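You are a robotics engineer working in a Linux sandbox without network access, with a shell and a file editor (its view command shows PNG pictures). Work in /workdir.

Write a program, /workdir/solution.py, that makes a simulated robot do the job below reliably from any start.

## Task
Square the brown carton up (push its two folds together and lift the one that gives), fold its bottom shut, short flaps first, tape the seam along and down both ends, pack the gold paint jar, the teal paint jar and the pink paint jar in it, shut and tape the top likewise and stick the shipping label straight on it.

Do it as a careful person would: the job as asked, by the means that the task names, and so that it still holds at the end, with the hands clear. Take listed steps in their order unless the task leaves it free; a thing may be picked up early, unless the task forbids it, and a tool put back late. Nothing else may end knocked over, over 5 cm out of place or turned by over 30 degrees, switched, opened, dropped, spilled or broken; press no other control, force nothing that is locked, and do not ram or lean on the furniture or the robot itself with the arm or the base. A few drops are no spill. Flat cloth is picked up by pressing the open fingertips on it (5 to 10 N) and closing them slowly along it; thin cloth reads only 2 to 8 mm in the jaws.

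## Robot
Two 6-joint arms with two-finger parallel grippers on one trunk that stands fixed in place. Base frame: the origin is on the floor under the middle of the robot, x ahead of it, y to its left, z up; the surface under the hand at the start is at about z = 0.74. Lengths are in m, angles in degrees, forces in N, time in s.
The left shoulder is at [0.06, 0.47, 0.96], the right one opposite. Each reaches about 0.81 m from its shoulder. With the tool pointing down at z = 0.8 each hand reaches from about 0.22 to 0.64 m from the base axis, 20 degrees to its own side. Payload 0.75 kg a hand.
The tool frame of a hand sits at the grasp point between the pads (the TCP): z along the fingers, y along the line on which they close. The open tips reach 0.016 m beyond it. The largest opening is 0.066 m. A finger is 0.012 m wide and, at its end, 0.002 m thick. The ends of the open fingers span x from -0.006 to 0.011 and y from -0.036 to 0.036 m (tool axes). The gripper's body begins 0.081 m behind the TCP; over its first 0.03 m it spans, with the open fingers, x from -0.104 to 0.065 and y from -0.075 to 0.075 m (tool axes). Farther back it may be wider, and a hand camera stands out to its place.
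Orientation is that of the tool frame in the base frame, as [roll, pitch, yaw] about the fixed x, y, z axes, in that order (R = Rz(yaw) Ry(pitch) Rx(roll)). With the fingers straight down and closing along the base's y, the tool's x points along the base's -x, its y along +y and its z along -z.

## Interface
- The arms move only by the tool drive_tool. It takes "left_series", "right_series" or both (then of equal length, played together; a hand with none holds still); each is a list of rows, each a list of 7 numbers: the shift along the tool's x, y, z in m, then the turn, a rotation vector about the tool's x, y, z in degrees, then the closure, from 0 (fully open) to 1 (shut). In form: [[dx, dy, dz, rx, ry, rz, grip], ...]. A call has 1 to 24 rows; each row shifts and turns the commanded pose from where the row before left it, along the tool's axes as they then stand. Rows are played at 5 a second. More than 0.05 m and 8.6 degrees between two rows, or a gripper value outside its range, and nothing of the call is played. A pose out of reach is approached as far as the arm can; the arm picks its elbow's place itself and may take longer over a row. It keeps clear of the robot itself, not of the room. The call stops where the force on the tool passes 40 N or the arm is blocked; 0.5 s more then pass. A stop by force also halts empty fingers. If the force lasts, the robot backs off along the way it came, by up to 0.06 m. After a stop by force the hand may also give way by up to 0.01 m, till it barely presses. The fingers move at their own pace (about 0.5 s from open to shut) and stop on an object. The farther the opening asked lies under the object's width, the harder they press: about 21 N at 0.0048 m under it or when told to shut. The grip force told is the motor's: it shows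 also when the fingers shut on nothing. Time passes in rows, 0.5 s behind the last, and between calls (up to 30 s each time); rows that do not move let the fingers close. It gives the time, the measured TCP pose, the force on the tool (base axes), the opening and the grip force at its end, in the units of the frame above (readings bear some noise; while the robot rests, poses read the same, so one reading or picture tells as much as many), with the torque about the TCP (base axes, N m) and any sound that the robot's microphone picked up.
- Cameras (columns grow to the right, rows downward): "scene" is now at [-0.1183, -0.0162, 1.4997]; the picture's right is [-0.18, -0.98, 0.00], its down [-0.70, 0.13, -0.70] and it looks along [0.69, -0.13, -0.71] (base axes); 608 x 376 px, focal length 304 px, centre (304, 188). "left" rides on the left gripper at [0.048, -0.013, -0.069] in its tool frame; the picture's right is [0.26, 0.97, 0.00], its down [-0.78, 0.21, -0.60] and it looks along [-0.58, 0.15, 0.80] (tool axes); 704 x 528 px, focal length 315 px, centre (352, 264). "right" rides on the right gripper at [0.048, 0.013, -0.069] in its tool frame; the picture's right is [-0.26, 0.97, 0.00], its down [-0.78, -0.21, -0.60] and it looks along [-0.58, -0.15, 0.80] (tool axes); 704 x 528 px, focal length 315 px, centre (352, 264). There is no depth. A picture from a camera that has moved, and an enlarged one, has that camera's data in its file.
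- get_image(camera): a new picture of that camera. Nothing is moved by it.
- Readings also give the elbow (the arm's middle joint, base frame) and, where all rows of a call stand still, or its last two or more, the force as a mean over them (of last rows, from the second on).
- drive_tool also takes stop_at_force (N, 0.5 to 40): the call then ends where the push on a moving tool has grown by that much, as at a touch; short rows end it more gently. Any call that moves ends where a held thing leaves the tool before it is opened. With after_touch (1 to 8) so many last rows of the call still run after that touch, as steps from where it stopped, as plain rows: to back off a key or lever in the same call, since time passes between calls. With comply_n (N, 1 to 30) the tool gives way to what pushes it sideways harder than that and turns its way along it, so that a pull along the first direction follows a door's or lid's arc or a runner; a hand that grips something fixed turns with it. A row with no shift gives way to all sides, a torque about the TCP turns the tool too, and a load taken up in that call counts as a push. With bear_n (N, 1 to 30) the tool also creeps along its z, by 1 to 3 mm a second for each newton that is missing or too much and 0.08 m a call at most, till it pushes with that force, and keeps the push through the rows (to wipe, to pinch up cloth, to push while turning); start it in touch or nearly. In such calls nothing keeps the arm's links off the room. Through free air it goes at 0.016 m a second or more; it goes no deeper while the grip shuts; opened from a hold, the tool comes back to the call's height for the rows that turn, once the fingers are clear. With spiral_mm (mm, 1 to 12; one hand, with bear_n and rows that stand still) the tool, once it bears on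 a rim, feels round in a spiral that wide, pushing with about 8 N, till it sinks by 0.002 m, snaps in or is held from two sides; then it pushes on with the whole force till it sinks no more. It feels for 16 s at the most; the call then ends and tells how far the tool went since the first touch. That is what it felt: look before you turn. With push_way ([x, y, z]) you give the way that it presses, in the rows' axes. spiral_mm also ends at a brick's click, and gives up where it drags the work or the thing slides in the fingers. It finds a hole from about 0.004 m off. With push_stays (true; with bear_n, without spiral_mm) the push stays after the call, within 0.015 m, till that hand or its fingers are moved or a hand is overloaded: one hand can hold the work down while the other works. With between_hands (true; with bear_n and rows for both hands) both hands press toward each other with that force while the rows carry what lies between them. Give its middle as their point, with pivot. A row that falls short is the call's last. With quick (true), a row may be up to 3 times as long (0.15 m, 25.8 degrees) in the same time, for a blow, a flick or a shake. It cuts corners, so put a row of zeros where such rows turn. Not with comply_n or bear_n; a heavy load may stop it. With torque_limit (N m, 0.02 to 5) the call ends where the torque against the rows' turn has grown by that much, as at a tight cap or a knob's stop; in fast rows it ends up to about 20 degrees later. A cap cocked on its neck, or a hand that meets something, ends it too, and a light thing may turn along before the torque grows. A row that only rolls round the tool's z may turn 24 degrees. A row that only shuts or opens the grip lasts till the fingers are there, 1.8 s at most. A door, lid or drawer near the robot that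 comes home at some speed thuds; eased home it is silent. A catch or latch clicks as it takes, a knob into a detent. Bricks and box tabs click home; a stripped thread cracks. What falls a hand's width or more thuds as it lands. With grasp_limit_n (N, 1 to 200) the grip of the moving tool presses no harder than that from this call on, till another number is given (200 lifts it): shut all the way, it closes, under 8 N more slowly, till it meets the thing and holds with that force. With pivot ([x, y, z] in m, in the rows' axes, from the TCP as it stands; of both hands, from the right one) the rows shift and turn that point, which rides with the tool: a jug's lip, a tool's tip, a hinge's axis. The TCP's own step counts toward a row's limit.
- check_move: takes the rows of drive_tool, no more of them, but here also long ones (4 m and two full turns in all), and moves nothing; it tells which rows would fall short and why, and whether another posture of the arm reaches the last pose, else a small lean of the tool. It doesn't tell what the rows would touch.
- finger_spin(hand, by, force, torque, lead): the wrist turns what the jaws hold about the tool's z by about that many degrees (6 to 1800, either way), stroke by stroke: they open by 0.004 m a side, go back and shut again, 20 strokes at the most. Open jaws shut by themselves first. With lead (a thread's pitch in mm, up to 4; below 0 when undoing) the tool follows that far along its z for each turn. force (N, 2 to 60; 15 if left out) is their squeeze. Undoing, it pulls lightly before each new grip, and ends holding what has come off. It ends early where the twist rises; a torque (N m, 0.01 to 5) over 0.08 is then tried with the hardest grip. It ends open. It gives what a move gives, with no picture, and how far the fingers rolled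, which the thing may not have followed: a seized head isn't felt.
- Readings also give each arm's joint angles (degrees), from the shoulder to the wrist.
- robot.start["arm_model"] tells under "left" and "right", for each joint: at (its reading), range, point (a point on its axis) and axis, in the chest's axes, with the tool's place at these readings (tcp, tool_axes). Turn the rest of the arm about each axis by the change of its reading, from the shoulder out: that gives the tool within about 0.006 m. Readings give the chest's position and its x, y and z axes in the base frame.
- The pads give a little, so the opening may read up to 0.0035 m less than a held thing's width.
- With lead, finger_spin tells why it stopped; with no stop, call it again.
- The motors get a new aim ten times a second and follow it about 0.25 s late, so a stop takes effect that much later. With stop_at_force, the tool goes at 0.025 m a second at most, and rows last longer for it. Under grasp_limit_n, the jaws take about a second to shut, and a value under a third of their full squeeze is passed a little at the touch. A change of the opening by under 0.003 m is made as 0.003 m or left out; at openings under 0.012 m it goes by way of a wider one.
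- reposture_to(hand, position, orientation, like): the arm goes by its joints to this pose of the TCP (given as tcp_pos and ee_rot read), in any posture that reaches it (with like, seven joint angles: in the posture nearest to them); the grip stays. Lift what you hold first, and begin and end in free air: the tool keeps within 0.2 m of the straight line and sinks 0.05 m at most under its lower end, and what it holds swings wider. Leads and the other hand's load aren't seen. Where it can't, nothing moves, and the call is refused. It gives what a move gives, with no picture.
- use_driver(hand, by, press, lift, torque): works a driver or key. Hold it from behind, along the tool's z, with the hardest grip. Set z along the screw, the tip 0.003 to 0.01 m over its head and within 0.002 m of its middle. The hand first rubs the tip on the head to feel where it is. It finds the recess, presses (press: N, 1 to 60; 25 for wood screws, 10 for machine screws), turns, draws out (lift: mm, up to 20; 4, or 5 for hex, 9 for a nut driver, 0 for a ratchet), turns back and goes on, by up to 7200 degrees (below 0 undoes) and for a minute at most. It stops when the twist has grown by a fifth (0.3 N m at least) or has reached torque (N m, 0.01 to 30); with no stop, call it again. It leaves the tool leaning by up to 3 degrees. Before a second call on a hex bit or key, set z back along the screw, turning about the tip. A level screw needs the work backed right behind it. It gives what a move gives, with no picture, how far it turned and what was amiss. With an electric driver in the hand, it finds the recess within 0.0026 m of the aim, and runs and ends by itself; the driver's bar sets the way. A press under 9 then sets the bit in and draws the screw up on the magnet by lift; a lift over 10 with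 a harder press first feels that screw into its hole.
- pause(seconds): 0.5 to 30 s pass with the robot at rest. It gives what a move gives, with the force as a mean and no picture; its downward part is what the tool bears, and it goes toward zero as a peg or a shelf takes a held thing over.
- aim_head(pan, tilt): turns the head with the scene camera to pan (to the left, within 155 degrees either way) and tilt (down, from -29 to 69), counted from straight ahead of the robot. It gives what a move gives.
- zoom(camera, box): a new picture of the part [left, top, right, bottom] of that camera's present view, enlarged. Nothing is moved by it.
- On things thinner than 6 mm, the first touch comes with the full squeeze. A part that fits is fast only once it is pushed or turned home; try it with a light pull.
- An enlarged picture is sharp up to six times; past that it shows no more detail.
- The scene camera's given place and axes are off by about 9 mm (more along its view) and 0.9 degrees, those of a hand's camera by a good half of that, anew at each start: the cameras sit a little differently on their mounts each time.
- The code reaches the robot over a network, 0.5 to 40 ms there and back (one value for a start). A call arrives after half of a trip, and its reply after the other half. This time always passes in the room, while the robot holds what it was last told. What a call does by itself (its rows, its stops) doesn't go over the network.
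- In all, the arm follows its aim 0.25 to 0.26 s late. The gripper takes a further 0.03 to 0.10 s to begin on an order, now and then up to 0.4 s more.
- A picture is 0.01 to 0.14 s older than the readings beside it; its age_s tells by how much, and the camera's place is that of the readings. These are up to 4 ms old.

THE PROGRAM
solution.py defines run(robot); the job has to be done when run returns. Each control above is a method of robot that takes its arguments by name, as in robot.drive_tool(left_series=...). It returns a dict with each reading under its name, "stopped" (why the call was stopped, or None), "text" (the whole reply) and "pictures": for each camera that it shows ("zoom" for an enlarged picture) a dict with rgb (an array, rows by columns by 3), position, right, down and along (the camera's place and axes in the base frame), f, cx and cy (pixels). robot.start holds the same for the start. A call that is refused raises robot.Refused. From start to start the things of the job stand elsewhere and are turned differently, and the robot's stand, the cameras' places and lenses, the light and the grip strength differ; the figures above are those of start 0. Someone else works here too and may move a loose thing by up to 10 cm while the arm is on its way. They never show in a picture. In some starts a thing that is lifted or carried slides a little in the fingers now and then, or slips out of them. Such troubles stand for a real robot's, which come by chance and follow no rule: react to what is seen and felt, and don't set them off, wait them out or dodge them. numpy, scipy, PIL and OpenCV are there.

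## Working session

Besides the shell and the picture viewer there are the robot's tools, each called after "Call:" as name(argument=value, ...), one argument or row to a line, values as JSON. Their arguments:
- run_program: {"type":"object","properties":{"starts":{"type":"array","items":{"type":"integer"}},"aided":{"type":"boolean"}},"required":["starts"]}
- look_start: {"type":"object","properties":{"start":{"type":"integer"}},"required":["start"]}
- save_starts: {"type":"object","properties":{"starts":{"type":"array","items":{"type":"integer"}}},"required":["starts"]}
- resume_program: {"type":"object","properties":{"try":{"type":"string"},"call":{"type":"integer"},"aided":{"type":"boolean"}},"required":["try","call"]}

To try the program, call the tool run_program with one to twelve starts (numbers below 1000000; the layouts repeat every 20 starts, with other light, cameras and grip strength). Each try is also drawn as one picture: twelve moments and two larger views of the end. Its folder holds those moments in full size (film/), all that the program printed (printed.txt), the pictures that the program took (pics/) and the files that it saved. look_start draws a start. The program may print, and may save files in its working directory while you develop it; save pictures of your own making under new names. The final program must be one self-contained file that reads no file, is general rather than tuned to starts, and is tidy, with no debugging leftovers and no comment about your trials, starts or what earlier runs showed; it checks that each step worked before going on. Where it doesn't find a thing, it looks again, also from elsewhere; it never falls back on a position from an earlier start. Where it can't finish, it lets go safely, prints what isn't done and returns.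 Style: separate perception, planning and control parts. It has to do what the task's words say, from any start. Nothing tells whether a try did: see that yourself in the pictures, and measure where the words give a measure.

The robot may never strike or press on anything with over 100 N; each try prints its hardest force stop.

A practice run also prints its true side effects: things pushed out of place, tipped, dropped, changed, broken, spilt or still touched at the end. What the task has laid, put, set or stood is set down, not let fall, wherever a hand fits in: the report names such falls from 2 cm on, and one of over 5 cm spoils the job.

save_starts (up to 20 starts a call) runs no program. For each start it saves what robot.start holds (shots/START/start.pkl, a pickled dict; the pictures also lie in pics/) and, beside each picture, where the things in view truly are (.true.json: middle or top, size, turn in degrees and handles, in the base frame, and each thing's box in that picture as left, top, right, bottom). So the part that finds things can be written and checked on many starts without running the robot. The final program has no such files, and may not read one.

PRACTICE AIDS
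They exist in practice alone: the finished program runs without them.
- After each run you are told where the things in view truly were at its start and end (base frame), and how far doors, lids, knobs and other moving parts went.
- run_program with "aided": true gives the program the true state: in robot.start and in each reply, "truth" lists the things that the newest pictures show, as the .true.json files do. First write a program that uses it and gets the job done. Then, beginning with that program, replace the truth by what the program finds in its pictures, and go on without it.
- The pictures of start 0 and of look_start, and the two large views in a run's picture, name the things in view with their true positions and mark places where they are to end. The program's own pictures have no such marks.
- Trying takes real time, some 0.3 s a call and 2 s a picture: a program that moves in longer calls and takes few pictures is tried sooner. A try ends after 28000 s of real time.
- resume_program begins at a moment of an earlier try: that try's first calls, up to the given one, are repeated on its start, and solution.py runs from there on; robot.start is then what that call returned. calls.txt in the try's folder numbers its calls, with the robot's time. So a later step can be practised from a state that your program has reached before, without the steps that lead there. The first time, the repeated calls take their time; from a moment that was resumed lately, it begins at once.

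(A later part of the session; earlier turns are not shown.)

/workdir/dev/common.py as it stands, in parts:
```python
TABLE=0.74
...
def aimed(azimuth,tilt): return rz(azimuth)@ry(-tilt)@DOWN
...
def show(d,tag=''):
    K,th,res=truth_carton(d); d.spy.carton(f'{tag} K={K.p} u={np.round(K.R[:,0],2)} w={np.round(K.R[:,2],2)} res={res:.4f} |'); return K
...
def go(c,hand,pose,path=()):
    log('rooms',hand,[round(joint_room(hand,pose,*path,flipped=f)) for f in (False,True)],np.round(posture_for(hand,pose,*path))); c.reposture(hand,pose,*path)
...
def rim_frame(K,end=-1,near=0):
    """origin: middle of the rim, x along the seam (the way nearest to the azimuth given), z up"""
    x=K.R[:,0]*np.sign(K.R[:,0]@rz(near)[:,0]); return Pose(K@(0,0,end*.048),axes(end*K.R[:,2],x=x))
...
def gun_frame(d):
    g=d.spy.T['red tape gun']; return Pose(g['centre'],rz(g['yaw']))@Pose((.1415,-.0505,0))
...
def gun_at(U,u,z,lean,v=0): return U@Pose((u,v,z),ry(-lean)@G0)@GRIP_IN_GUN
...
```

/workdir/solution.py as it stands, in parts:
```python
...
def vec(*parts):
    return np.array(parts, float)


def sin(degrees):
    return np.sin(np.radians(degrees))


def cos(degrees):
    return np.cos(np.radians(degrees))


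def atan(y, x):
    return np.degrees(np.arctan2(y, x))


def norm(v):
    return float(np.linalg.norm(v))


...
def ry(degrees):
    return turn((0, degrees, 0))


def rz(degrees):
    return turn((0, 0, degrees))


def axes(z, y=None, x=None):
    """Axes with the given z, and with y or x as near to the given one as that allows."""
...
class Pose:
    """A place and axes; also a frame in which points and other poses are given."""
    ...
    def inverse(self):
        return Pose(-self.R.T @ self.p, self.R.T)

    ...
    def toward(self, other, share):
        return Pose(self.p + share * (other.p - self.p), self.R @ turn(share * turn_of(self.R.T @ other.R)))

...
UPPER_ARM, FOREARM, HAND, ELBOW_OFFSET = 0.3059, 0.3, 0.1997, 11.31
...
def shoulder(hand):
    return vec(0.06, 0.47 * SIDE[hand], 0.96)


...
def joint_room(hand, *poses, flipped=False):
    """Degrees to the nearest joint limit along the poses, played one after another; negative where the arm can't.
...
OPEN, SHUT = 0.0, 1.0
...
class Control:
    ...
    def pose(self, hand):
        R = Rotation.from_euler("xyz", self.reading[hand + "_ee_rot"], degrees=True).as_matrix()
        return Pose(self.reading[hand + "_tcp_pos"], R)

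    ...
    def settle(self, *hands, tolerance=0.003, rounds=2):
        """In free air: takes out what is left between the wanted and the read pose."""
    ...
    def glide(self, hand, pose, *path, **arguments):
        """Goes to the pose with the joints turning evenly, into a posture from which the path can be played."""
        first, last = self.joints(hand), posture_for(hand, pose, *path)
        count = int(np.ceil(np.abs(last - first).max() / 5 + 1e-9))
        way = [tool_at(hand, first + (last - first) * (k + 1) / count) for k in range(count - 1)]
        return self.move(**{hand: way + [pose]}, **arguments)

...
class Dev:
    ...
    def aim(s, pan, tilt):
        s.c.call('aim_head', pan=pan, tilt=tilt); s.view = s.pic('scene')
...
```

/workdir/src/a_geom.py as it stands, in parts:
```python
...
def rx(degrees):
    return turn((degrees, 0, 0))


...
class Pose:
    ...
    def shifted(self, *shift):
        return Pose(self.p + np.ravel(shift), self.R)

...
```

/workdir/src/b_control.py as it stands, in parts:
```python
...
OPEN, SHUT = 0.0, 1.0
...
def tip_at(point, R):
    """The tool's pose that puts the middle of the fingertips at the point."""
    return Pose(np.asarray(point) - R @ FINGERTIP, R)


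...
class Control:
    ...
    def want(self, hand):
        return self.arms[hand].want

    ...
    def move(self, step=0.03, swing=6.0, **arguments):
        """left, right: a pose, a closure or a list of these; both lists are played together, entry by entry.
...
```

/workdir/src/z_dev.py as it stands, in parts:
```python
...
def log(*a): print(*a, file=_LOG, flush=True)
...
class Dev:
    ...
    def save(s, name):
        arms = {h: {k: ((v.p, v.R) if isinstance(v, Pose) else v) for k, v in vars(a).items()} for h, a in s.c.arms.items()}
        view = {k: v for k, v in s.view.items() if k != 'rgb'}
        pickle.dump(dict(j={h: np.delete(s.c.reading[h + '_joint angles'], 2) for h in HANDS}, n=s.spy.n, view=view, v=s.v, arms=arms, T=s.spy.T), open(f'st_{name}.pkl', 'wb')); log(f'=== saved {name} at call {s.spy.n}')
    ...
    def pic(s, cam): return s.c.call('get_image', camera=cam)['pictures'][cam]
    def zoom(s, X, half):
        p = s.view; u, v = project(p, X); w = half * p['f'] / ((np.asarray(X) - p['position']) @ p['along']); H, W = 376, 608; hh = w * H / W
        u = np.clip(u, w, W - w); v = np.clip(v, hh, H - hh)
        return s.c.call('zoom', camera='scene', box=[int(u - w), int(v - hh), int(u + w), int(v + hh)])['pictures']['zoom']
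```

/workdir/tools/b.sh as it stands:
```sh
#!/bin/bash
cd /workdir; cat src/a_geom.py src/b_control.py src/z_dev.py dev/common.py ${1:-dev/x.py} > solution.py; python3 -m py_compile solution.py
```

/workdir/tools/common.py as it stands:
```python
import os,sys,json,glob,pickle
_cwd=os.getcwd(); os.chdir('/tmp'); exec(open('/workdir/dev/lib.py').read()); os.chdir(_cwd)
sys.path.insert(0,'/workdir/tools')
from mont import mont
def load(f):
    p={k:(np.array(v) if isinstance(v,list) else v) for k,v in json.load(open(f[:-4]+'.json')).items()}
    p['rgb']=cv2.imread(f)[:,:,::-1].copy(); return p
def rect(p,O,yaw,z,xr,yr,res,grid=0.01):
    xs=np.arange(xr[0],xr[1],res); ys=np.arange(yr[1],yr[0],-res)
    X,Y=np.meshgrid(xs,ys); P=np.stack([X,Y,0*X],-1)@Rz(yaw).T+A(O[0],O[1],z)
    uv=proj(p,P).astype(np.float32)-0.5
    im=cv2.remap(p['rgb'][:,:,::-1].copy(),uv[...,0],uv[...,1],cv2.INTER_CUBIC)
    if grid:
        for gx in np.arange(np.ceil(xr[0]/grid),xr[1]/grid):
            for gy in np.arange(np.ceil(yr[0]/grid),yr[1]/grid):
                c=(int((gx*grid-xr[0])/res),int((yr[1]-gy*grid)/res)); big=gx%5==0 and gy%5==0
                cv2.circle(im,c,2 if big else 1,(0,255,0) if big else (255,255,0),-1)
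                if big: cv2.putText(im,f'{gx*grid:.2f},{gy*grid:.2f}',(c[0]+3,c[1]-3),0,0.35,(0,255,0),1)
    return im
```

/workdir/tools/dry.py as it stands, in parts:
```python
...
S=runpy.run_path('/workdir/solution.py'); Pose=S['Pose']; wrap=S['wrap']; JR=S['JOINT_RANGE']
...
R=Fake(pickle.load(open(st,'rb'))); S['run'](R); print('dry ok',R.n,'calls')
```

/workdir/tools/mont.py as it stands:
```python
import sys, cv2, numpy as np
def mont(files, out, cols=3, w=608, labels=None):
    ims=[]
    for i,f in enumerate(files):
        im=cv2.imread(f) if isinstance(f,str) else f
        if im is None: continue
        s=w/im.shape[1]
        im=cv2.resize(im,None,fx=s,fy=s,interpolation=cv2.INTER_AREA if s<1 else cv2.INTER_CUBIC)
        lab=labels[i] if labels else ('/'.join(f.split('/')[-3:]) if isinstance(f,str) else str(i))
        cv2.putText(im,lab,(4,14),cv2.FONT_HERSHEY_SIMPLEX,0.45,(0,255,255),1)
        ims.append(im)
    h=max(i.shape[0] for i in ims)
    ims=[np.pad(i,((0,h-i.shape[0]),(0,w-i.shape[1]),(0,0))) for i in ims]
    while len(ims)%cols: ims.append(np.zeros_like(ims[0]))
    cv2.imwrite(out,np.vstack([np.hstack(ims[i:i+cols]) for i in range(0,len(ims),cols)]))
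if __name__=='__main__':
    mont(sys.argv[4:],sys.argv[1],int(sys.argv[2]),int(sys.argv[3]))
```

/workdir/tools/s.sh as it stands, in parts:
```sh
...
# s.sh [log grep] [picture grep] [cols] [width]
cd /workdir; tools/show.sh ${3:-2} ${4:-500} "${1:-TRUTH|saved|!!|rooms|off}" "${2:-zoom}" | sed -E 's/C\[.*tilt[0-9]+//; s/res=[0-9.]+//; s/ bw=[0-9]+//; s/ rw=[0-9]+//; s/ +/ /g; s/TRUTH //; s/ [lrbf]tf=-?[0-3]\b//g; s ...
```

```bash
cd /workdir; tools/mont.py v/a.png 3 520 $(ls runs/055_start10/pics/*.png | tail -6); grep -E '#|TRUTH|saved|!!|things' runs/055_start10/log.txt | sed -E 's/C\[.*tilt[0-9]+//; s/res=[0-9.]+//; s/ +/ /g' | cut -c1-220
```

```text
 TRUTH start K=[ 0.3657 -0.052 0.8641] u=[-0.68 0.73 -0.01] w=[ 0.02 0. -1. ] | bbf=88 bw=93 fbf=90 ftf=10 lbf=90 ltf=1 lw=87 rbf=90 rtf=-1 rw=87
#188 t=393.2 r p=[ 0.499 -0.219 1.058] e=[0 1 1] r=[0 0 0] F=[13 5 -5] w=0.0217 g=22 room=63
 TRUTH near K=[ 0.3657 -0.052 0.8641] u=[-0.68 0.73 -0.01] w=[ 0.02 0. -1. ] | bbf=88 btf=-2 bw=93 fbf=90 ftf=10 lbf=90 ltf=1 lw=87 rbf=90 rw=87
 things ['gold paint jar', 'teal paint jar', 'shipping label', 'red tape gun'] {'centre': [0.505, -0.221, 0.994], 'yaw': 88.0, 'tilt': 98, 'handles': [[0.492, -0.227, 1.088]]}
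#190 t=394.5 r p=[ 0.489 -0.21 1.058] e=[ 0 -1 1] r=[0 0 0] F=[11 4 -3] w=0.0217 g=23 room=61
 TRUTH u 0.135 K=[ 0.3657 -0.052 0.8641] u=[-0.68 0.73 -0.01] w=[ 0.02 0. -1. ] | bbf=88 btf=-2 bw=93 fbf=90 ftf=10 lbf=90 ltf=1 lw=87 rbf=90 rw=87
 things ['gold paint jar', 'teal paint jar', 'shipping label', 'red tape gun'] {'centre': [0.494, -0.211, 0.994], 'yaw': 88.0, 'tilt': 98, 'handles': [[0.482, -0.218, 1.088]]}
#191 t=395.6 r p=[ 0.482 -0.203 1.057] e=[ 0 -2 0] r=[0 0 0] F=[12 4 -3] w=0.0217 g=22 room=60
 TRUTH u 0.125 K=[ 0.3657 -0.052 0.8641] u=[-0.68 0.73 -0.01] w=[ 0.02 0. -1. ] | bbf=88 btf=-2 bw=93 fbf=90 ftf=10 lbf=90 ltf=1 lw=87 rbf=90 rw=87
 things ['gold paint jar', 'teal paint jar', 'shipping label', 'red tape gun'] {'centre': [0.488, -0.205, 0.993], 'yaw': 87.0, 'tilt': 98, 'handles': [[0.475, -0.212, 1.087]]}
#192 t=396.7 r p=[ 0.478 -0.199 1.058] e=[ 3 -5 1] r=[-1 -1 0] F=[14 1 -5] w=0.0217 g=22 room=59
 TRUTH u 0.115 K=[ 0.3657 -0.052 0.8641] u=[-0.68 0.73 -0.01] w=[ 0.02 0. -1. ] | bbf=88 btf=-2 bw=93 fbf=90 ftf=10 lbf=90 ltf=1 lw=87 rbf=90 rw=87
 things ['gold paint jar', 'teal paint jar', 'shipping label', 'red tape gun'] {'centre': [0.485, -0.202, 0.994], 'yaw': 79.0, 'tilt': 99, 'handles': [[0.47, -0.207, 1.088]]}
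#193 t=397.8 r p=[ 0.474 -0.194 1.058] e=[ 5 -6 1] r=[-2 -2 0] F=[13 2 -5] w=0.022 g=22 room=57
 TRUTH u 0.105 K=[ 0.3656 -0.052 0.8641] u=[-0.68 0.73 -0.01] w=[ 0.02 0. -1. ] | bbf=88 btf=-2 bw=93 fbf=90 ftf=10 lbf=90 ltf=1 lw=87 rbf=90 rw=87
 things ['gold paint jar', 'teal paint jar', 'shipping label', 'red tape gun'] {'centre': [0.482, -0.198, 0.995], 'yaw': 68.0, 'tilt': 99, 'handles': [[0.465, -0.2, 1.088]]}
=== saved wall at call 194
#195 t=399.5 r p=[ 0.473 -0.195 1.076] e=[ 1 -4 -1] r=[-1 -1 0] F=[ 2 -1 -11] w=0.0222 g=22 room=49
 TRUTH z -0.03 K=[ 0.3656 -0.052 0.8641] u=[-0.68 0.73 -0.01] w=[ 0.02 0. -1. ] | bbf=88 btf=-2 bw=93 fbf=90 ftf=10 lbf=90 ltf=1 lw=87 rbf=90 rw=87
 things ['gold paint jar', 'teal paint jar', 'shipping label', 'red tape gun'] {'centre': [0.481, -0.199, 1.013], 'yaw': 69.0, 'tilt': 99, 'handles': [[0.464, -0.201, 1.106]]}
#196 t=401.0 r p=[ 0.473 -0.195 1.095] e=[ 1 -4 -1] r=[-1 -1 0] F=[ 1 -1 -12] w=0.0222 g=22 room=41
 TRUTH z -0.01 K=[ 0.3654 -0.052 0.864 ] u=[-0.68 0.73 -0.01] w=[ 0.02 -0. -1. ] | bbf=88 btf=-2 bw=93 fbf=90 ftf=10 lbf=90 ltf=1 lw=87 rbf=90 rw=87
 things ['gold paint jar', 'teal paint jar', 'shipping label', 'red tape gun'] {'centre': [0.481, -0.199, 1.033], 'yaw': 69.0, 'tilt': 99, 'handles': [[0.464, -0.201, 1.127]]}
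#197 t=402.9 r p=[ 0.467 -0.19 1.119] e=[ 3 -6 0] r=[-2 -2 0] F=[ 4 -2 -9] w=0.0222 g=22 room=32
 TRUTH edge K=[ 0.3653 -0.052 0.8641] u=[-0.68 0.73 -0.01] w=[ 0.02 -0. -1. ] | bbf=88 btf=-2 bw=93 fbf=90 ftf=10 lbf=90 ltf=1 lw=87 rbf=90 rw=87
 things ['gold paint jar', 'teal paint jar', 'shipping label', 'red tape gun'] {'centre': [0.477, -0.193, 1.058], 'yaw': 63.0, 'tilt': 99, 'handles': [[0.458, -0.195, 1.151]]}
#199 t=404.6 r p=[ 0.449 -0.17 1.122] e=[-1 -2 7] r=[ 1 0 -1] F=[9 4 2] w=0.022 g=22 room=27
 !! None ['heard: rip']
 TRUTH top K=[ 0.3647 -0.0491 0.8635] u=[-0.72 0.69 -0. ] w=[ 0.01 0. -1. ] | bbf=88 btf=-2 bw=92 fbf=90 ftf=11 lbf=90 ltf=1 lw=88 rbf=90 rw=88
 things ['gold paint jar', 'teal paint jar', 'shipping label', 'red tape gun'] {'centre': [0.457, -0.17, 1.059], 'yaw': 79.0, 'tilt': 100, 'handles': [[0.441, -0.177, 1.152]]}
#201 t=407.0 r p=[ 0.422 -0.141 1.12 ] e=[-1 -2 6] r=[1 0 0] F=[10 5 2] w=0.0217 g=22 room=11
 TRUTH top2 K=[ 0.3647 -0.0491 0.8634] u=[-0.72 0.69 -0. ] w=[ 0.01 0.01 -1. ] | bbf=88 btf=-2 bw=92 fbf=90 ftf=11 lbf=90 ltf=1 lw=88 rbf=90 rw=88
 things ['gold paint jar', 'teal paint jar', 'shipping label', 'red tape gun'] {'centre': [0.428, -0.139, 1.058], 'yaw': 83.0, 'tilt': 100, 'handles': [[0.414, -0.148, 1.152]]}
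=== saved top at call 203bash: tools/mont.py: Permission denied
```

View /workdir/v/a.png

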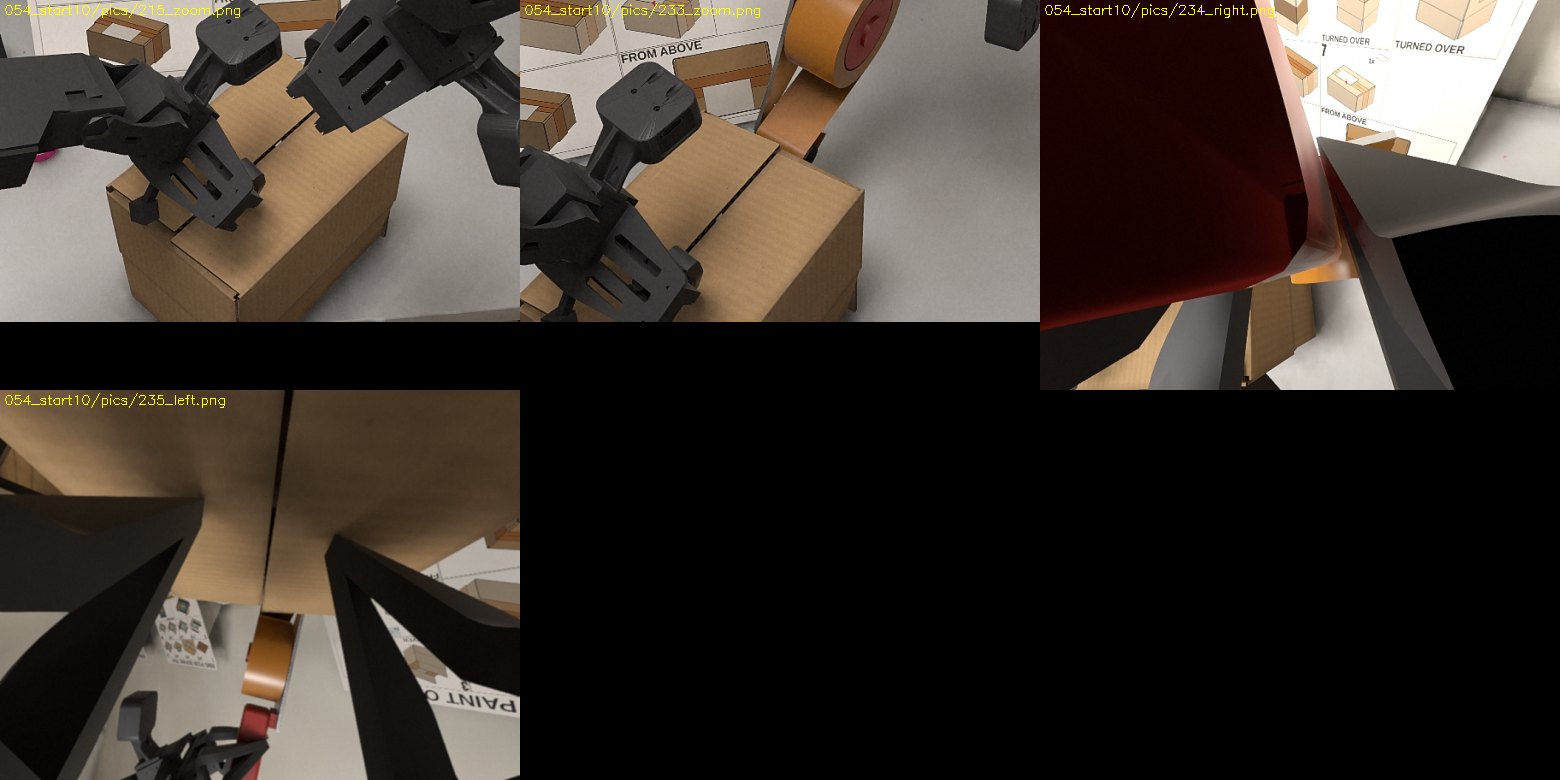

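```bash
cd /workdir; chmod +x tools/*; cat > tools/m.sh <<'E'
#!/bin/bash
# m.sh n cols width : montage of the last n pictures of the last run + condensed log
cd /workdir; R=$(ls -d runs/* | tail -1); python3 tools/mont.py v/a.png ${2:-3} ${3:-480} $(ls $R/pics/*.png | tail -${1:-6})
grep -E "${4:-#|TRUTH|saved|!!|>>}" $R/log.txt | sed -E 's/C\[.*tilt[0-9]+//; s/res=[0-9.]+//; s/ bw=[0-9]+//; s/ rw=[0-9]+//; s/ +/ /g; s/TRUTH //; s/ [lrbf][tb]f=-?[0-3]\b//g; s/ room=[0-9]{2}//; s/ t=[0-9.]+//; s/\[ /[/g' | cut -c1-200
E
chmod +x tools/m.sh; tools/m.sh 6 3 520 xxxx
```

```text
(no output)
```

View /workdir/v/a.png

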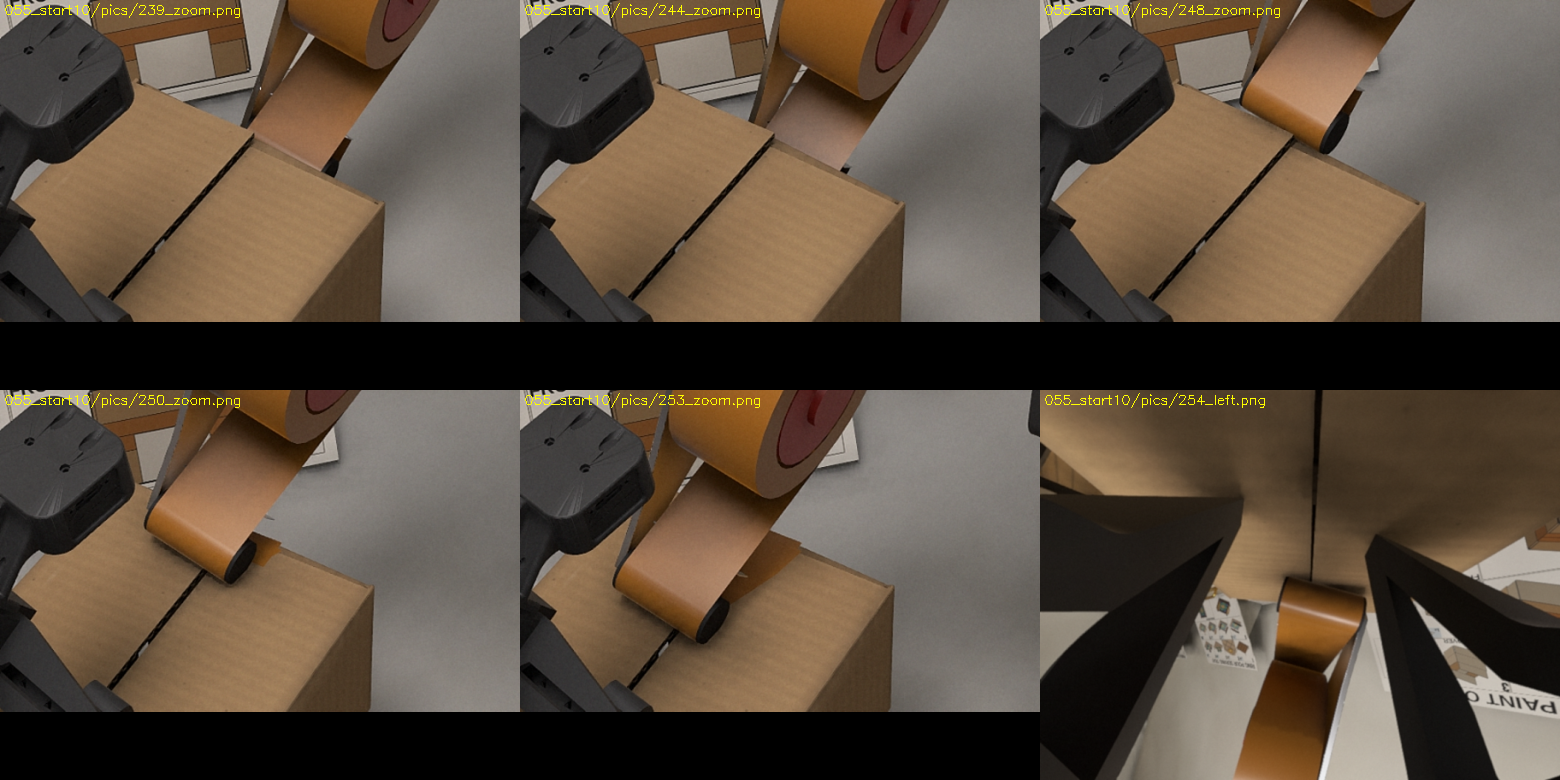

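```bash
cd /workdir; cat >> dev/common.py <<'E'
def gun_tell(d,tag):
    show(d,tag); g=d.spy.fresh.get('red tape gun'); log('   >>',[t for n,t in d.spy.fresh.items() if 'tape' in n and 'gun' not in n], g and [g[k] for k in('centre','yaw','tilt','handles')])
E
cat > dev/x.py <<'E'
def run(robot):
    d=Dev(robot,'/workdir/runs/055_start10/st_top.pkl'); c=d.c
    K=show(d,'start'); U=rim_frame(K,near=-45)
    G=lambda u,z,l:gun_at(U,u,z,l,v=-.024)
    RS=U.R@rx(-33)@aimed(0,15); S=lambda z,u=.0:tip_at(U@(u,.055,z),RS)
    L=c.want('left'); c.move(left=[L.shifted(0,0,.02),L.shifted(0,0,.035),SHUT,S(.03,-.03),S(.02)],step=.01); show(d,'left up')
    c.move(left=S(-.012),step=.006); show(d,'left down'); d.zoom(U@(0,0,.0),.2)
    c.move(right=[G(0,.008,10),G(-.05,.008,30),G(-.1,.008,48)],step=.008); gun_tell(d,'top end'); d.zoom(U@(-.05,0,.0),.16); d.save('topend')
    c.move(right=[G(-.115,.006,50),G(-.12,-.005,50),G(-.115,-.02,50)],step=.005); gun_tell(d,'over'); d.zoom(U@(-.08,0,.0),.16)
    c.move(right=G(-.115,-.06,50),step=.005); gun_tell(d,'down'); d.zoom(U@(-.08,0,.0),.16); d.save('down')
    for l in (40,30,20,10):
        c.move(right=G(-.115-(.002 if l>25 else .006),-.06,l),swing=3); gun_tell(d,f'lean {l}')
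    d.zoom(U@(-.08,0,.0),.16)
    c.move(right=G(-.16,-.07,10),step=.006); gun_tell(d,'away'); d.zoom(U@(-.08,0,.0),.16)
    c.move(right=G(-.18,.03,20),step=.01); gun_tell(d,'up'); d.zoom(U@(-.08,0,.0),.16); d.save('taped')
E
tools/b.sh; python3 tools/dry.py
```

```text
call 4 right room -53 far 0 [ 0.299 -0.002  1.104] [ 76.   5.  95. -58.  44. 228.]
call 5 right room -54 far 0 [0.189 0.1   1.067] [ 95.  30.  69. -70.  70. 221.]
call 7 right room -48 far 0 [0.177 0.109 1.052] [ 96.  33.  67. -72.  71. 223.]
call 9 right room -55 far 0 [0.174 0.112 0.988] [ 97.  38.  71. -74.  69. 230.]
call 11 right room -60 far 0 [0.195 0.091 1.032] [ 93.  28.  79. -71.  63. 235.]
call 12 right room -66 far 0 [0.218 0.069 1.046] [ 89.  20.  86. -68.  55. 241.]
call 13 right room -71 far 0 [0.239 0.048 1.055] [ 85.  14.  93. -65.  46. 246.]
call 14 right room -75 far 0 [0.264 0.023 1.058] [ 79.   8. 100. -63.  36. 250.]
call 16 right room -78 far 0 [0.235 0.056 1.035] [ 84.  15.  94. -64.  41. 253.]
call 18 right room -75 far 0 [0.198 0.095 1.13 ] [ 90.  21.  66. -54.  62. 227.]
dry ok 19 calls
```

```bash
cd /workdir; cat > /tmp/s.py <<'E'
import os; os.chdir('/tmp/dry')
exec(open('/workdir/solution.py').read())
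for zr in (.912,.843):
  print('rim',zr)
  for psi in (-105,-90,-75,-60,-45,-35,-25,-15,0,15):
    o=[]
    for x,y in ((.38,.05),(.38,0),(.38,-.05),(.38,-.1),(.38,-.15),(.38,-.2),(.38,-.25)):
        U=Pose((x,y,zr),rz(psi)); best=-99
        for l0,l1 in ((-10,15),(-10,-10),(0,30)):
            path=[gun_at(U,u,z,l,v=-.024) for u,z,l in ((.15,-.05,l0),(.115,-.05,l0),(.115,.01,l0),(.03,.01,l1),(-.05,.01,35),(-.125,.01,50),(-.125,-.05,50),(-.125,-.05,22))]
            for f in (False,True): best=max(best,joint_room('right',*path,flipped=f))
        L=tip_at(U@(-.04,0,0),aimed(psi-10,30)); o.append(f"{best:4.0f}/{norm(L@(0,0,-HAND)-shoulder('left')):.2f}")
    print(psi,*o)
E
python3 /tmp/s.py
```

```text
rim 0.912
-105  -99/0.49  -99/0.52  -99/0.56  -99/0.59  -99/0.63  -99/0.67  -99/0.71
-90  -99/0.46  -99/0.49  -99/0.52  -99/0.56  -99/0.60  -99/0.64   18/0.68
-75  -99/0.43  -99/0.46  -99/0.50  -99/0.54  -99/0.58  -76/0.62  -76/0.66
-60  -99/0.41  -99/0.45  -99/0.49  -70/0.53  -75/0.57  -77/0.61  -79/0.66
-45  -99/0.41  -60/0.45  -66/0.49  -71/0.53  -73/0.57  -75/0.62  -76/0.66
-35  -53/0.41  -60/0.45  -66/0.49  -70/0.54  -73/0.58  -74/0.63  -75/0.67
-25  -55/0.42  -62/0.46  -68/0.50  -72/0.55  -74/0.59  -75/0.64  -75/0.69
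-15  -62/0.43  -69/0.48  -73/0.52  -75/0.56  -76/0.61  -74/0.66  -69/0.70
0  -99/0.46  -99/0.50  -99/0.55  -99/0.60  -74/0.64  -54/0.69  -34/0.74
15  -99/0.49  -99/0.54  -99/0.58  -99/0.63  -99/0.68   11/0.73    1/0.77
rim 0.843
-105  -99/0.48  -99/0.51  -99/0.54  -99/0.58  -99/0.62  -99/0.66  -99/0.70
-90  -99/0.44  -99/0.47  -99/0.51  -99/0.55  -99/0.59  -99/0.63   15/0.67
-75  -99/0.41  -99/0.45  -99/0.49  -99/0.53  -99/0.57  -76/0.61  -77/0.65
-60  -99/0.40  -99/0.43  -99/0.47  -78/0.51  -80/0.56  -82/0.60  -85/0.65
-45  -99/0.39  -73/0.43  -81/0.47  -86/0.51  -89/0.56  -92/0.61  -94/0.65
-35  -68/0.39  -78/0.43  -85/0.48  -91/0.52  -95/0.57  -97/0.61  -96/0.66
-25  -73/0.40  -83/0.44  -92/0.49  -98/0.53  -93/0.58  -93/0.63  -97/0.68
-15  -84/0.42  -97/0.46  -85/0.51  -84/0.55  -85/0.60  -88/0.65  -99/0.69
0  -99/0.44  -61/0.49  -61/0.54  -63/0.58  -72/0.63  -90/0.68  -99/0.73
15  -99/0.48  -99/0.52  -99/0.57  -99/0.62    3/0.67   -1/0.72    3/0.76
```

```bash
cd /workdir; python3 - <<'E'
import pickle
d=pickle.load(open('shots/0/start.pkl','rb')); print([j['range'] for j in d['arm_model']['right']['joints']] if 'joints' in d['arm_model']['right'] else d['arm_model']['right'])
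E
cat > dev/x.py <<'E'
def run(robot):
    d=Dev(robot,'/workdir/runs/054_start10/st_gun.pkl'); c=d.c
    K=show(d,'start'); U=rim_frame(K,near=-45)
    G=lambda u,z,l:gun_at(U,u,z,l,v=-.022)
    for u,l in ((.105,-10),(.085,-10),(.105,-30),(.085,-30),(.07,-10)):
        log('   >> TRY',u,l)
        c.move(right=G(.15,-.05,l),step=.02); c.move(right=G(u,-.05,l),step=.005); gun_tell(d,'pressed'); t=c.reading['text']
        c.move(right=G(u,-.015,l),step=.005); t+=c.reading['text']
        c.move(right=[G(.13,-.015,l),G(.16,.01,l)],step=.006); t+=c.reading['text']; gun_tell(d,'off'); d.zoom(U@(.12,0,.0),.11)
        if 'rip' in t.replace('grip',''): break
E
tools/b.sh; python3 tools/dry.py
```

```text
{'at': [40.66, 7.65, 0.0, 86.85, 0.01, 86.01, 40.42], 'range': [[-175.0, 175.0], [-104.0, 70.0], [0.0, 0.0], [2.0, 178.0], [-175.0, 175.0], [-105.0, 126.0], [-175.0, 175.0]], 'point': [[0.06, -0.47, -0.0481], [0.06, -0.47, 0.0], [0.06, -0.47, 0.0], [0.1351, -0.4055, 0.2894], [0.2863, -0.2756, 0.2737], [0.3619, -0.2107, 0.2659], [0.3612, -0.2112, 0.1612]], 'axis': [[0.0, 0.0, 1.0], [-0.6516, 0.7586, 0.0], [0.0, 0.0, 0.0], [-0.6516, 0.7586, 0.0], [0.7562, 0.6496, -0.0783], [-0.6516, 0.7586, 0.0001], [-0.0068, -0.0056, -1.0]], 'slides': [False, False, False, False, False, False, False], 'tcp': [0.3606, -0.2118, 0.0662], 'tool_axes': [[-1.0, -0.0033, 0.006], [-0.0034, 1.0, -0.0056], [-0.006, -0.0056, -1.0]]}
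dry ok 25 calls
```

Call:
resume_program(
  try="054_start10",
  call=187,
  aided=true,
)

```text
start 10: the program ran to its end; ended at 412 s after 10 calls; force stops 0; side effects: order carton back bottom is still touched; order carton front bottom is still touched; order gun is still touched; picture: runs/056_start10/film.png
truly, at the start (base frame, m): brown carton middle [0.402, 0.021, 0.742], turned -88.0 degrees; gold paint jar middle [0.402, 0.213, 0.772], turned -104.0 degrees; brown carton inside top [0.36, 0.02, 0.818], turned -88.0 degrees; teal paint jar middle [0.441, 0.288, 0.772], turned -21.0 degrees; pink paint jar middle [0.544, 0.166, 0.772], turned 41.0 degrees; shipping label middle [0.601, 0.278, 0.815], turned -87.0 degrees; brown carton back bottom flap middle [0.32, -0.131, 0.751], turned to 0.0 degrees (shut 90.0, open 0.0); brown carton back wall middle [0.406, -0.129, 0.751], turned to 178.0 degrees (shut 90.0, open 0.0); brown carton front bottom flap middle [0.316, 0.019, 0.742], turned to 0.0 degrees (shut 90.0, open 0.0); brown carton left bottom flap middle [0.319, 0.054, 0.748], turned to 0.0 degrees (shut 90.0, open 0.0); brown carton left wall middle [0.401, 0.056, 0.748], turned to 2.0 degrees (shut 90.0, open 0.0); brown carton back top flap middle [0.492, -0.127, 0.751], turned to 0.0 degrees (shut 90.0, open 0.0); brown carton front top flap middle [0.488, 0.023, 0.742], turned to 0.0 degrees (shut 90.0, open 0.0); brown carton left top flap middle [0.484, 0.058, 0.748], turned to 0.0 degrees (shut 90.0, open 0.0); purple t-shirt middle [0.449, 0.453, 0.761], its own corners (two of the hem, then the upper outer ends) [[0.406, 0.445, 0.745], [0.392, 0.472, 0.742], [0.435, 0.408, 0.741], [0.392, 0.527, 0.741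]], the middle of its top edge [0.488, 0.442, 0.746], 27% lying open; label feeder middle [0.627, 0.279, 0.777], turned -87.0 degrees
truly, at the end (base frame, m): brown carton middle [0.307, -0.102, 0.863], turned -47.0 degrees; gold paint jar middle [0.337, 0.337, 0.772], turned -93.0 degrees; brown carton inside top [0.362, -0.05, 0.906], turned -47.0 degrees; teal paint jar middle [0.502, 0.326, 0.772], turned -21.0 degrees; shipping label middle [0.601, 0.278, 0.815], turned -87.0 degrees; brown carton left bottom flap middle [0.313, 0.001, 0.907], turned to 90.0 degrees (shut 90.0, open 0.0); brown carton front bottom flap middle [0.334, -0.076, 0.911], turned to 90.3 degrees (shut 90.0, open 0.0); brown carton back bottom flap middle [0.395, -0.028, 0.914], turned to 87.9 degrees (shut 90.0, open 0.0); red tape gun middle [0.51, -0.228, 1.049], turned 85.0 degrees; brown carton left wall middle [0.289, 0.03, 0.863], turned to 87.4 degrees (shut 90.0, open 0.0); brown carton back wall middle [0.424, -0.002, 0.865], turned to 92.6 degrees (shut 90.0, open 0.0); brown carton right bottom flap middle [0.416, -0.105, 0.909], turned to 90.1 degrees (shut 90.0, open 0.0); brown carton right wall middle [0.441, -0.134, 0.865], turned to 87.4 degrees (shut 90.0, open 0.0); brown carton left top flap middle [0.291, 0.03, 0.78], turned to 1.0 degrees (shut 90.0, open 0.0); brown carton front top flap middle [0.313, -0.097, 0.777], turned to 10.2 degrees (shut 90.0, open 0.0); brown carton back top flap middle [0.426, -0.001, 0.779], turned to -1.9 degrees (shut 90.0, open 0.0)
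truly, parts that move: brown carton back bottom flap turns from 90 (shut) to 0 (open) degrees: 0 at the start, 0 to 87.9 on the way, 87.9 at the end; brown carton back wall turns from 90 (shut) to 0 (open) degrees: 178 at the start, 92.6 to 178 on the way, 92.6 at the end; brown carton front bottom flap turns from 90 (shut) to 0 (open) degrees: 0 at the start, 0 to 90.3 on the way, 90.3 at the end; brown carton left bottom flap turns from 90 (shut) to 0 (open) degrees: 0 at the start, 0 to 90 on the way, 90 at the end; brown carton left wall turns from 90 (shut) to 0 (open) degrees: 2 at the start, 2 to 87.4 on the way, 87.4 at the end; brown carton back top flap turns from 90 (shut) to 0 (open) degrees: 0 at the start, -1.9 to 0 on the way, -1.9 at the end; brown carton front top flap turns from 90 (shut) to 0 (open) degrees: 0 at the start, 0 to 10.2 on the way, 10.2 at the end; brown carton left top flap turns from 90 (shut) to 0 (open) degrees: 0 at the start, 0 to 1 on the way, 1 at the end
```

```bash
cd /workdir; tools/m.sh 3 3 400
```

```text
 start K=[0.3657 -0.052 0.8641] u=[-0.68 0.73 -0.01] w=[0.02 0. -1. ] | bbf=88 fbf=90 ftf=10 lbf=90 lw=87 rbf=90
 >> TRY 0.105 -10
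#188 r p=[0.498 -0.219 1.058] e=[-1 1 0] r=[0 0 0] F=[12 5 -2] w=0.0217 g=23
#189 r p=[0.473 -0.192 1.058] e=[5 -5 2] r=[-2 -2 0] F=[14 1 -4] w=0.022 g=21
 pressed K=[0.3656 -0.052 0.8641] u=[-0.68 0.73 -0.01] w=[0.02 0. -1. ] | bbf=88 fbf=90 ftf=10 lbf=90 lw=87 rbf=90
 >> [] [[0.482, -0.197, 0.996], 67.0, 98, [[0.464, -0.199, 1.089]]]
#190 r p=[0.471 -0.191 1.09 ] e=[3 -4 -2] r=[-1 -1 0] F=[2 -2 -11] w=0.0225 g=22
#191 r p=[0.503 -0.227 1.116] e=[-2 0 -2] r=[0 0 0] F=[-11 -2 -10] w=0.0217 g=22
 off K=[0.3654 -0.052 0.8641] u=[-0.68 0.73 -0.01] w=[0.02 0. -1. ] | bbf=88 fbf=90 ftf=10 lbf=90 lw=87 rbf=90
 >> [] [[0.509, -0.229, 1.051], 86.0, 98, [[0.496, -0.235, 1.145]]]
 >> TRY 0.085 -10
#193 r p=[0.5 -0.221 1.058] e=[0 -1 1] r=[0 0 0] F=[2 -1 2] w=0.0217 g=22
#194 r p=[0.461 -0.179 1.058] e=[6 -7 1] r=[-1 -2 0] F=[13 2 -2] w=0.0235 g=22
 pressed K=[0.3653 -0.052 0.8641] u=[-0.68 0.73 -0.01] w=[0.02 0. -1. ] | bbf=88 fbf=90 ftf=10 lbf=90 lw=87 rbf=90
 >> [] [[0.473, -0.188, 0.995], 33.0, 98, [[0.45, -0.183, 1.087]]]
#195 r p=[0.459 -0.178 1.09 ] e=[5 -5 -2] r=[-2 -2 0] F=[3 -3 -11] w=0.0238 g=22
#196 r p=[0.504 -0.227 1.116] e=[-1 1 -1] r=[0 0 0] F=[-12 -3 -9] w=0.022 g=22
 !! None ['heard: rip']
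 off K=[0.3652 -0.052 0.8641] u=[-0.68 0.73 -0.01] w=[0.02 0. -1. ] | bbf=88 fbf=90 ftf=10 lbf=90 lw=87 rbf=90
 >> [] [[0.51, -0.228, 1.049], 85.0, 98, [[0.497, -0.233, 1.143]]]
```

View /workdir/v/a.png

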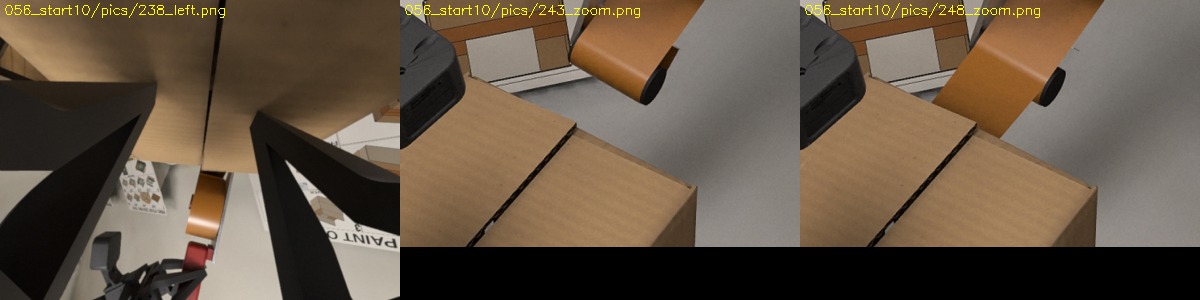

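```bash
cd /workdir
cat >> dev/common.py <<'E'
PITCH=35
GRIP_IN_GUN=Pose((-.197,.0315,-.006),axes((sin(PITCH),0,-cos(PITCH)),y=(0,-1,0)))
def gun_plan(G):
    p=G@GRIP_IN_GUN.p; az=atan(*(p-shoulder('right'))[1::-1]); yaw=max(G.yaw,az+16)
    def at(a,dyaw=0,up=0):
        R=rz(yaw+dyaw)@ry(a); foot=R@(vec(.012,.0315,-.029)-GRIP_IN_GUN.p)
        return Pose((*p[:2],TABLE-foot[2]+up),R@GRIP_IN_GUN.R)
    down=[at(0,up=.065),at(0)]
    rise=[at(a,a*.5,-.002) for a in (10,20,30,40,50,58)]
    return down,rise,[at(58,29,.1)]+[at(58,t,.16) for t in (60,90,120,150)]
def take_gun(d):
    c=d.c; d.aim(-55,50); G=gun_frame(d); d.v['G']=(G.p,G.R); down,rise,spin=gun_plan(G)
    go(c,'right',Pose(down[0].p+(0,0,.16),aimed(0,10))); c.move(right=OPEN); c.glide('right',spin[1]); c.glide('right',down[0].shifted(0,0,.04),*down,*rise); log('   >>',c.reading['right_joint angles'])
    c.move(right=down[0].toward(down[1],.15)); c.settle('right'); c.move(right=[down[1],SHUT,SHUT],step=.015); gun_tell(d,'gripped'); d.zoom(G.p-(.12,0,0),.2)
    c.move(right=rise[:3],step=.015); gun_tell(d,'30'); c.move(right=rise[3:],step=.015); gun_tell(d,'58'); d.zoom(G.p-(.12,0,-.05),.2)
    c.move(right=spin,step=.025,swing=7); gun_tell(d,'spun')
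def gun_tell(d,tag):
    g=d.spy.fresh.get('red tape gun')
    if not g: return log('   >>',tag,'no gun')
    Gm=d.c.pose('right')@GRIP_IN_GUN.inverse(); I=Gm.inverse(); a,b=I@g['centre'],I@g['handles'][0]; e=a-b
    log('   >>',tag,'gun in hand: handle off',np.round((b-(-.2345,.0335,0))*1000),'pitch',round(atan(-e[2],e[0]),1),'pry',round(atan(e[1],e[0])-10.4,1))
E
cat > /tmp/s.py <<'E'
import os; os.chdir('/tmp/dry')
exec(open('/workdir/solution.py').read())
for x in (.39,.44,.49,.54):
    o=[]
    for y in (-.66,-.58,-.5,-.44,-.38):
      for yaw in (0,13):
        G=Pose((x,y,.769),rz(yaw))@Pose((.1415,-.0505,0)); a,b,c=gun_plan(G)
        o.append('%3.0f/%3.0f'%tuple(joint_room('right',a[0].shifted(0,0,.04),*a,*b,*c,flipped=f) for f in (0,1)))
    print(x,*o)
for zr in (.912,.843):
  print('rim',zr)
  for psi in (-60,-45,-35,-25,-15):
    o=[]
    for x,y in ((.38,.05),(.38,0),(.38,-.05),(.38,-.1),(.38,-.15)):
        U=Pose((x,y,zr),rz(psi))
        path=[gun_at(U,u,z,l) for u,z,l in ((.15,-.05,-25),(.085,-.05,-25),(.095,.01,-25),(.03,.01,0),(-.05,.01,35),(-.125,.01,50),(-.125,-.05,50),(-.125,-.05,22))]
        L=tip_at(U@(-.04,0,0),aimed(psi-10,30)); o.append(f"{joint_room('right',*path):4.0f}/{max(norm(P@(0,0,-HAND)-shoulder('right')) for P in path):.2f}/{norm(L@(0,0,-HAND)-shoulder('left')):.2f}")
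    print(psi,*o)
E
tools/b.sh; python3 /tmp/s.py
```

```text
0.39  31/-28  35/-34  26/-28  32/-28  20/-28  23/-28  19/-28  20/-28  21/-28  21/-28
0.44  27/-28  31/-28  25/-28  29/-28  24/-28  26/-28  24/-28  24/-28  24/-28  24/-28
0.49  21/-28  26/-28  21/-28  25/-28  21/-28  23/-28  22/-28  21/-28  21/-28  21/-28
0.54  12/-29  18/-29  14/-28  19/-28  16/-28  17/-28  17/-28  16/-28  16/-28  15/-28
rim 0.912
-60  -99/0.76/0.41  -99/0.71/0.45  -99/0.67/0.49  -99/0.62/0.53   28/0.57/0.57
-45  -99/0.68/0.41  -99/0.63/0.45   25/0.58/0.49   36/0.54/0.53   46/0.49/0.57
-35  -99/0.62/0.41   28/0.57/0.45   39/0.53/0.49   42/0.52/0.54   43/0.51/0.58
-25  -99/0.61/0.42   19/0.59/0.46   25/0.58/0.50   29/0.57/0.55   30/0.56/0.59
-15  -99/0.67/0.43  -99/0.65/0.48  -99/0.63/0.52  -99/0.62/0.56  -99/0.61/0.61
rim 0.843
-60  -99/0.75/0.40  -99/0.70/0.43  -99/0.65/0.47    9/0.60/0.51   24/0.55/0.56
-45  -99/0.66/0.39  -99/0.61/0.43   21/0.56/0.47   31/0.52/0.51   39/0.47/0.56
-35    9/0.60/0.39   23/0.55/0.43   33/0.51/0.48   37/0.50/0.52   38/0.49/0.57
-25   11/0.60/0.40   19/0.58/0.44   23/0.56/0.49   26/0.55/0.53   27/0.55/0.58
-15  -99/0.65/0.42  -99/0.63/0.46  -99/0.62/0.51    6/0.60/0.55   12/0.59/0.60
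```

```bash
cd /workdir; sed -i "s/ c.glide('right',spin\[1\]); / /" dev/common.py; cat > dev/x.py <<'E'
def run(robot):
    d=Dev(robot,'/workdir/runs/053_start10/st_held.pkl'); c=d.c
    K=show(d,'start'); U=rim_frame(K,near=-45); d.v['U']=(U.p,U.R)
    take_gun(d)
    c.glide('right',gun_at(U,.19,.06,-20),gun_at(U,.15,-.05,-20)); gun_tell(d,'over'); d.aim(-15,45)
    c.move(right=gun_at(U,.16,-.05,-20),step=.02,swing=4); c.settle('right'); gun_tell(d,'behind'); d.zoom(U@(.1,0,.0),.2); d.pic('right'); d.pic('left'); d.save('gun')
E
tools/b.sh; python3 tools/dry.py
```

```text
dry ok 21 calls
```

Call:
resume_program(
  try="053_start10",
  call=168,
  aided=true,
)

```text
start 10: the program ran to its end; ended at 402 s after 23 calls; force stops 0; side effects: order carton back bottom is still touched; order carton front bottom is still touched; order gun is still touched; order gun does not stay where it was left; picture: runs/057_start10/film.png
truly, at the start (base frame, m): brown carton middle [0.402, 0.021, 0.742], turned -88.0 degrees; gold paint jar middle [0.402, 0.213, 0.772], turned -104.0 degrees; brown carton inside top [0.36, 0.02, 0.818], turned -88.0 degrees; teal paint jar middle [0.441, 0.288, 0.772], turned -21.0 degrees; pink paint jar middle [0.544, 0.166, 0.772], turned 41.0 degrees; shipping label middle [0.601, 0.278, 0.815], turned -87.0 degrees; brown carton back bottom flap middle [0.32, -0.131, 0.751], turned to 0.0 degrees (shut 90.0, open 0.0); brown carton back wall middle [0.406, -0.129, 0.751], turned to 178.0 degrees (shut 90.0, open 0.0); brown carton front bottom flap middle [0.316, 0.019, 0.742], turned to 0.0 degrees (shut 90.0, open 0.0); brown carton left bottom flap middle [0.319, 0.054, 0.748], turned to 0.0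 degrees (shut 90.0, open 0.0); brown carton left wall middle [0.401, 0.056, 0.748], turned to 2.0 degrees (shut 90.0, open 0.0); brown carton back top flap middle [0.492, -0.127, 0.751], turned to 0.0 degrees (shut 90.0, open 0.0); brown carton front top flap middle [0.488, 0.023, 0.742], turned to 0.0 degrees (shut 90.0, open 0.0); brown carton left top flap middle [0.484, 0.058, 0.748], turned to 0.0 degrees (shut 90.0, open 0.0); purple t-shirt middle [0.449, 0.453, 0.761], its own corners (two of the hem, then the upper outer ends) [[0.406, 0.445, 0.745], [0.392, 0.472, 0.742], [0.435, 0.408, 0.741], [0.392, 0.527, 0.741]], the middle of its top edge [0.488, 0.442, 0.746], 27% lying open; label feeder middle [0.627, 0.279, 0.777], turned -87.0 degrees
truly, at the end (base frame, m): brown carton middle [0.307, -0.102, 0.863], turned -47.0 degrees; gold paint jar middle [0.337, 0.337, 0.772], turned -93.0 degrees; brown carton inside top [0.362, -0.05, 0.906], turned -47.0 degrees; teal paint jar middle [0.502, 0.326, 0.772], turned -21.0 degrees; shipping label middle [0.601, 0.278, 0.815], turned -87.0 degrees; brown carton left bottom flap middle [0.314, 0.001, 0.907], turned to 90.0 degrees (shut 90.0, open 0.0); brown carton front bottom flap middle [0.334, -0.076, 0.911], turned to 90.3 degrees (shut 90.0, open 0.0); brown carton back bottom flap middle [0.395, -0.028, 0.914], turned to 87.8 degrees (shut 90.0, open 0.0); red tape gun middle [0.538, -0.228, 0.972], turned 100.0 degrees; brown carton left wall middle [0.29, 0.03, 0.863], turned to 87.4 degrees (shut 90.0, open 0.0); brown carton back wall middle [0.424, -0.002, 0.865], turned to 92.6 degrees (shut 90.0, open 0.0); brown carton right bottom flap middle [0.416, -0.105, 0.909], turned to 90.1 degrees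 (shut 90.0, open 0.0); brown carton right wall middle [0.441, -0.134, 0.865], turned to 87.4 degrees (shut 90.0, open 0.0); brown carton left top flap middle [0.292, 0.03, 0.78], turned to 1.0 degrees (shut 90.0, open 0.0); brown carton front top flap middle [0.313, -0.097, 0.777], turned to 10.2 degrees (shut 90.0, open 0.0); brown carton back top flap middle [0.426, -0.001, 0.779], turned to -1.8 degrees (shut 90.0, open 0.0)
truly, parts that move: brown carton back bottom flap turns from 90 (shut) to 0 (open) degrees: 0 at the start, 0 to 87.8 on the way, 87.8 at the end; brown carton back wall turns from 90 (shut) to 0 (open) degrees: 178 at the start, 92.6 to 178 on the way, 92.6 at the end; brown carton front bottom flap turns from 90 (shut) to 0 (open) degrees: 0 at the start, 0 to 90.3 on the way, 90.3 at the end; brown carton left bottom flap turns from 90 (shut) to 0 (open) degrees: 0 at the start, 0 to 90 on the way, 90 at the end; brown carton left wall turns from 90 (shut) to 0 (open) degrees: 2 at the start, 2 to 87.4 on the way, 87.4 at the end; brown carton back top flap turns from 90 (shut) to 0 (open) degrees: 0 at the start, -1.8 to 0 on the way, -1.8 at the end; brown carton front top flap turns from 90 (shut) to 0 (open) degrees: 0 at the start, 0 to 10.2 on the way, 10.2 at the end; brown carton left top flap turns from 90 (shut) to 0 (open) degrees: 0 at the start, 0 to 1 on the way, 1 at the end
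```

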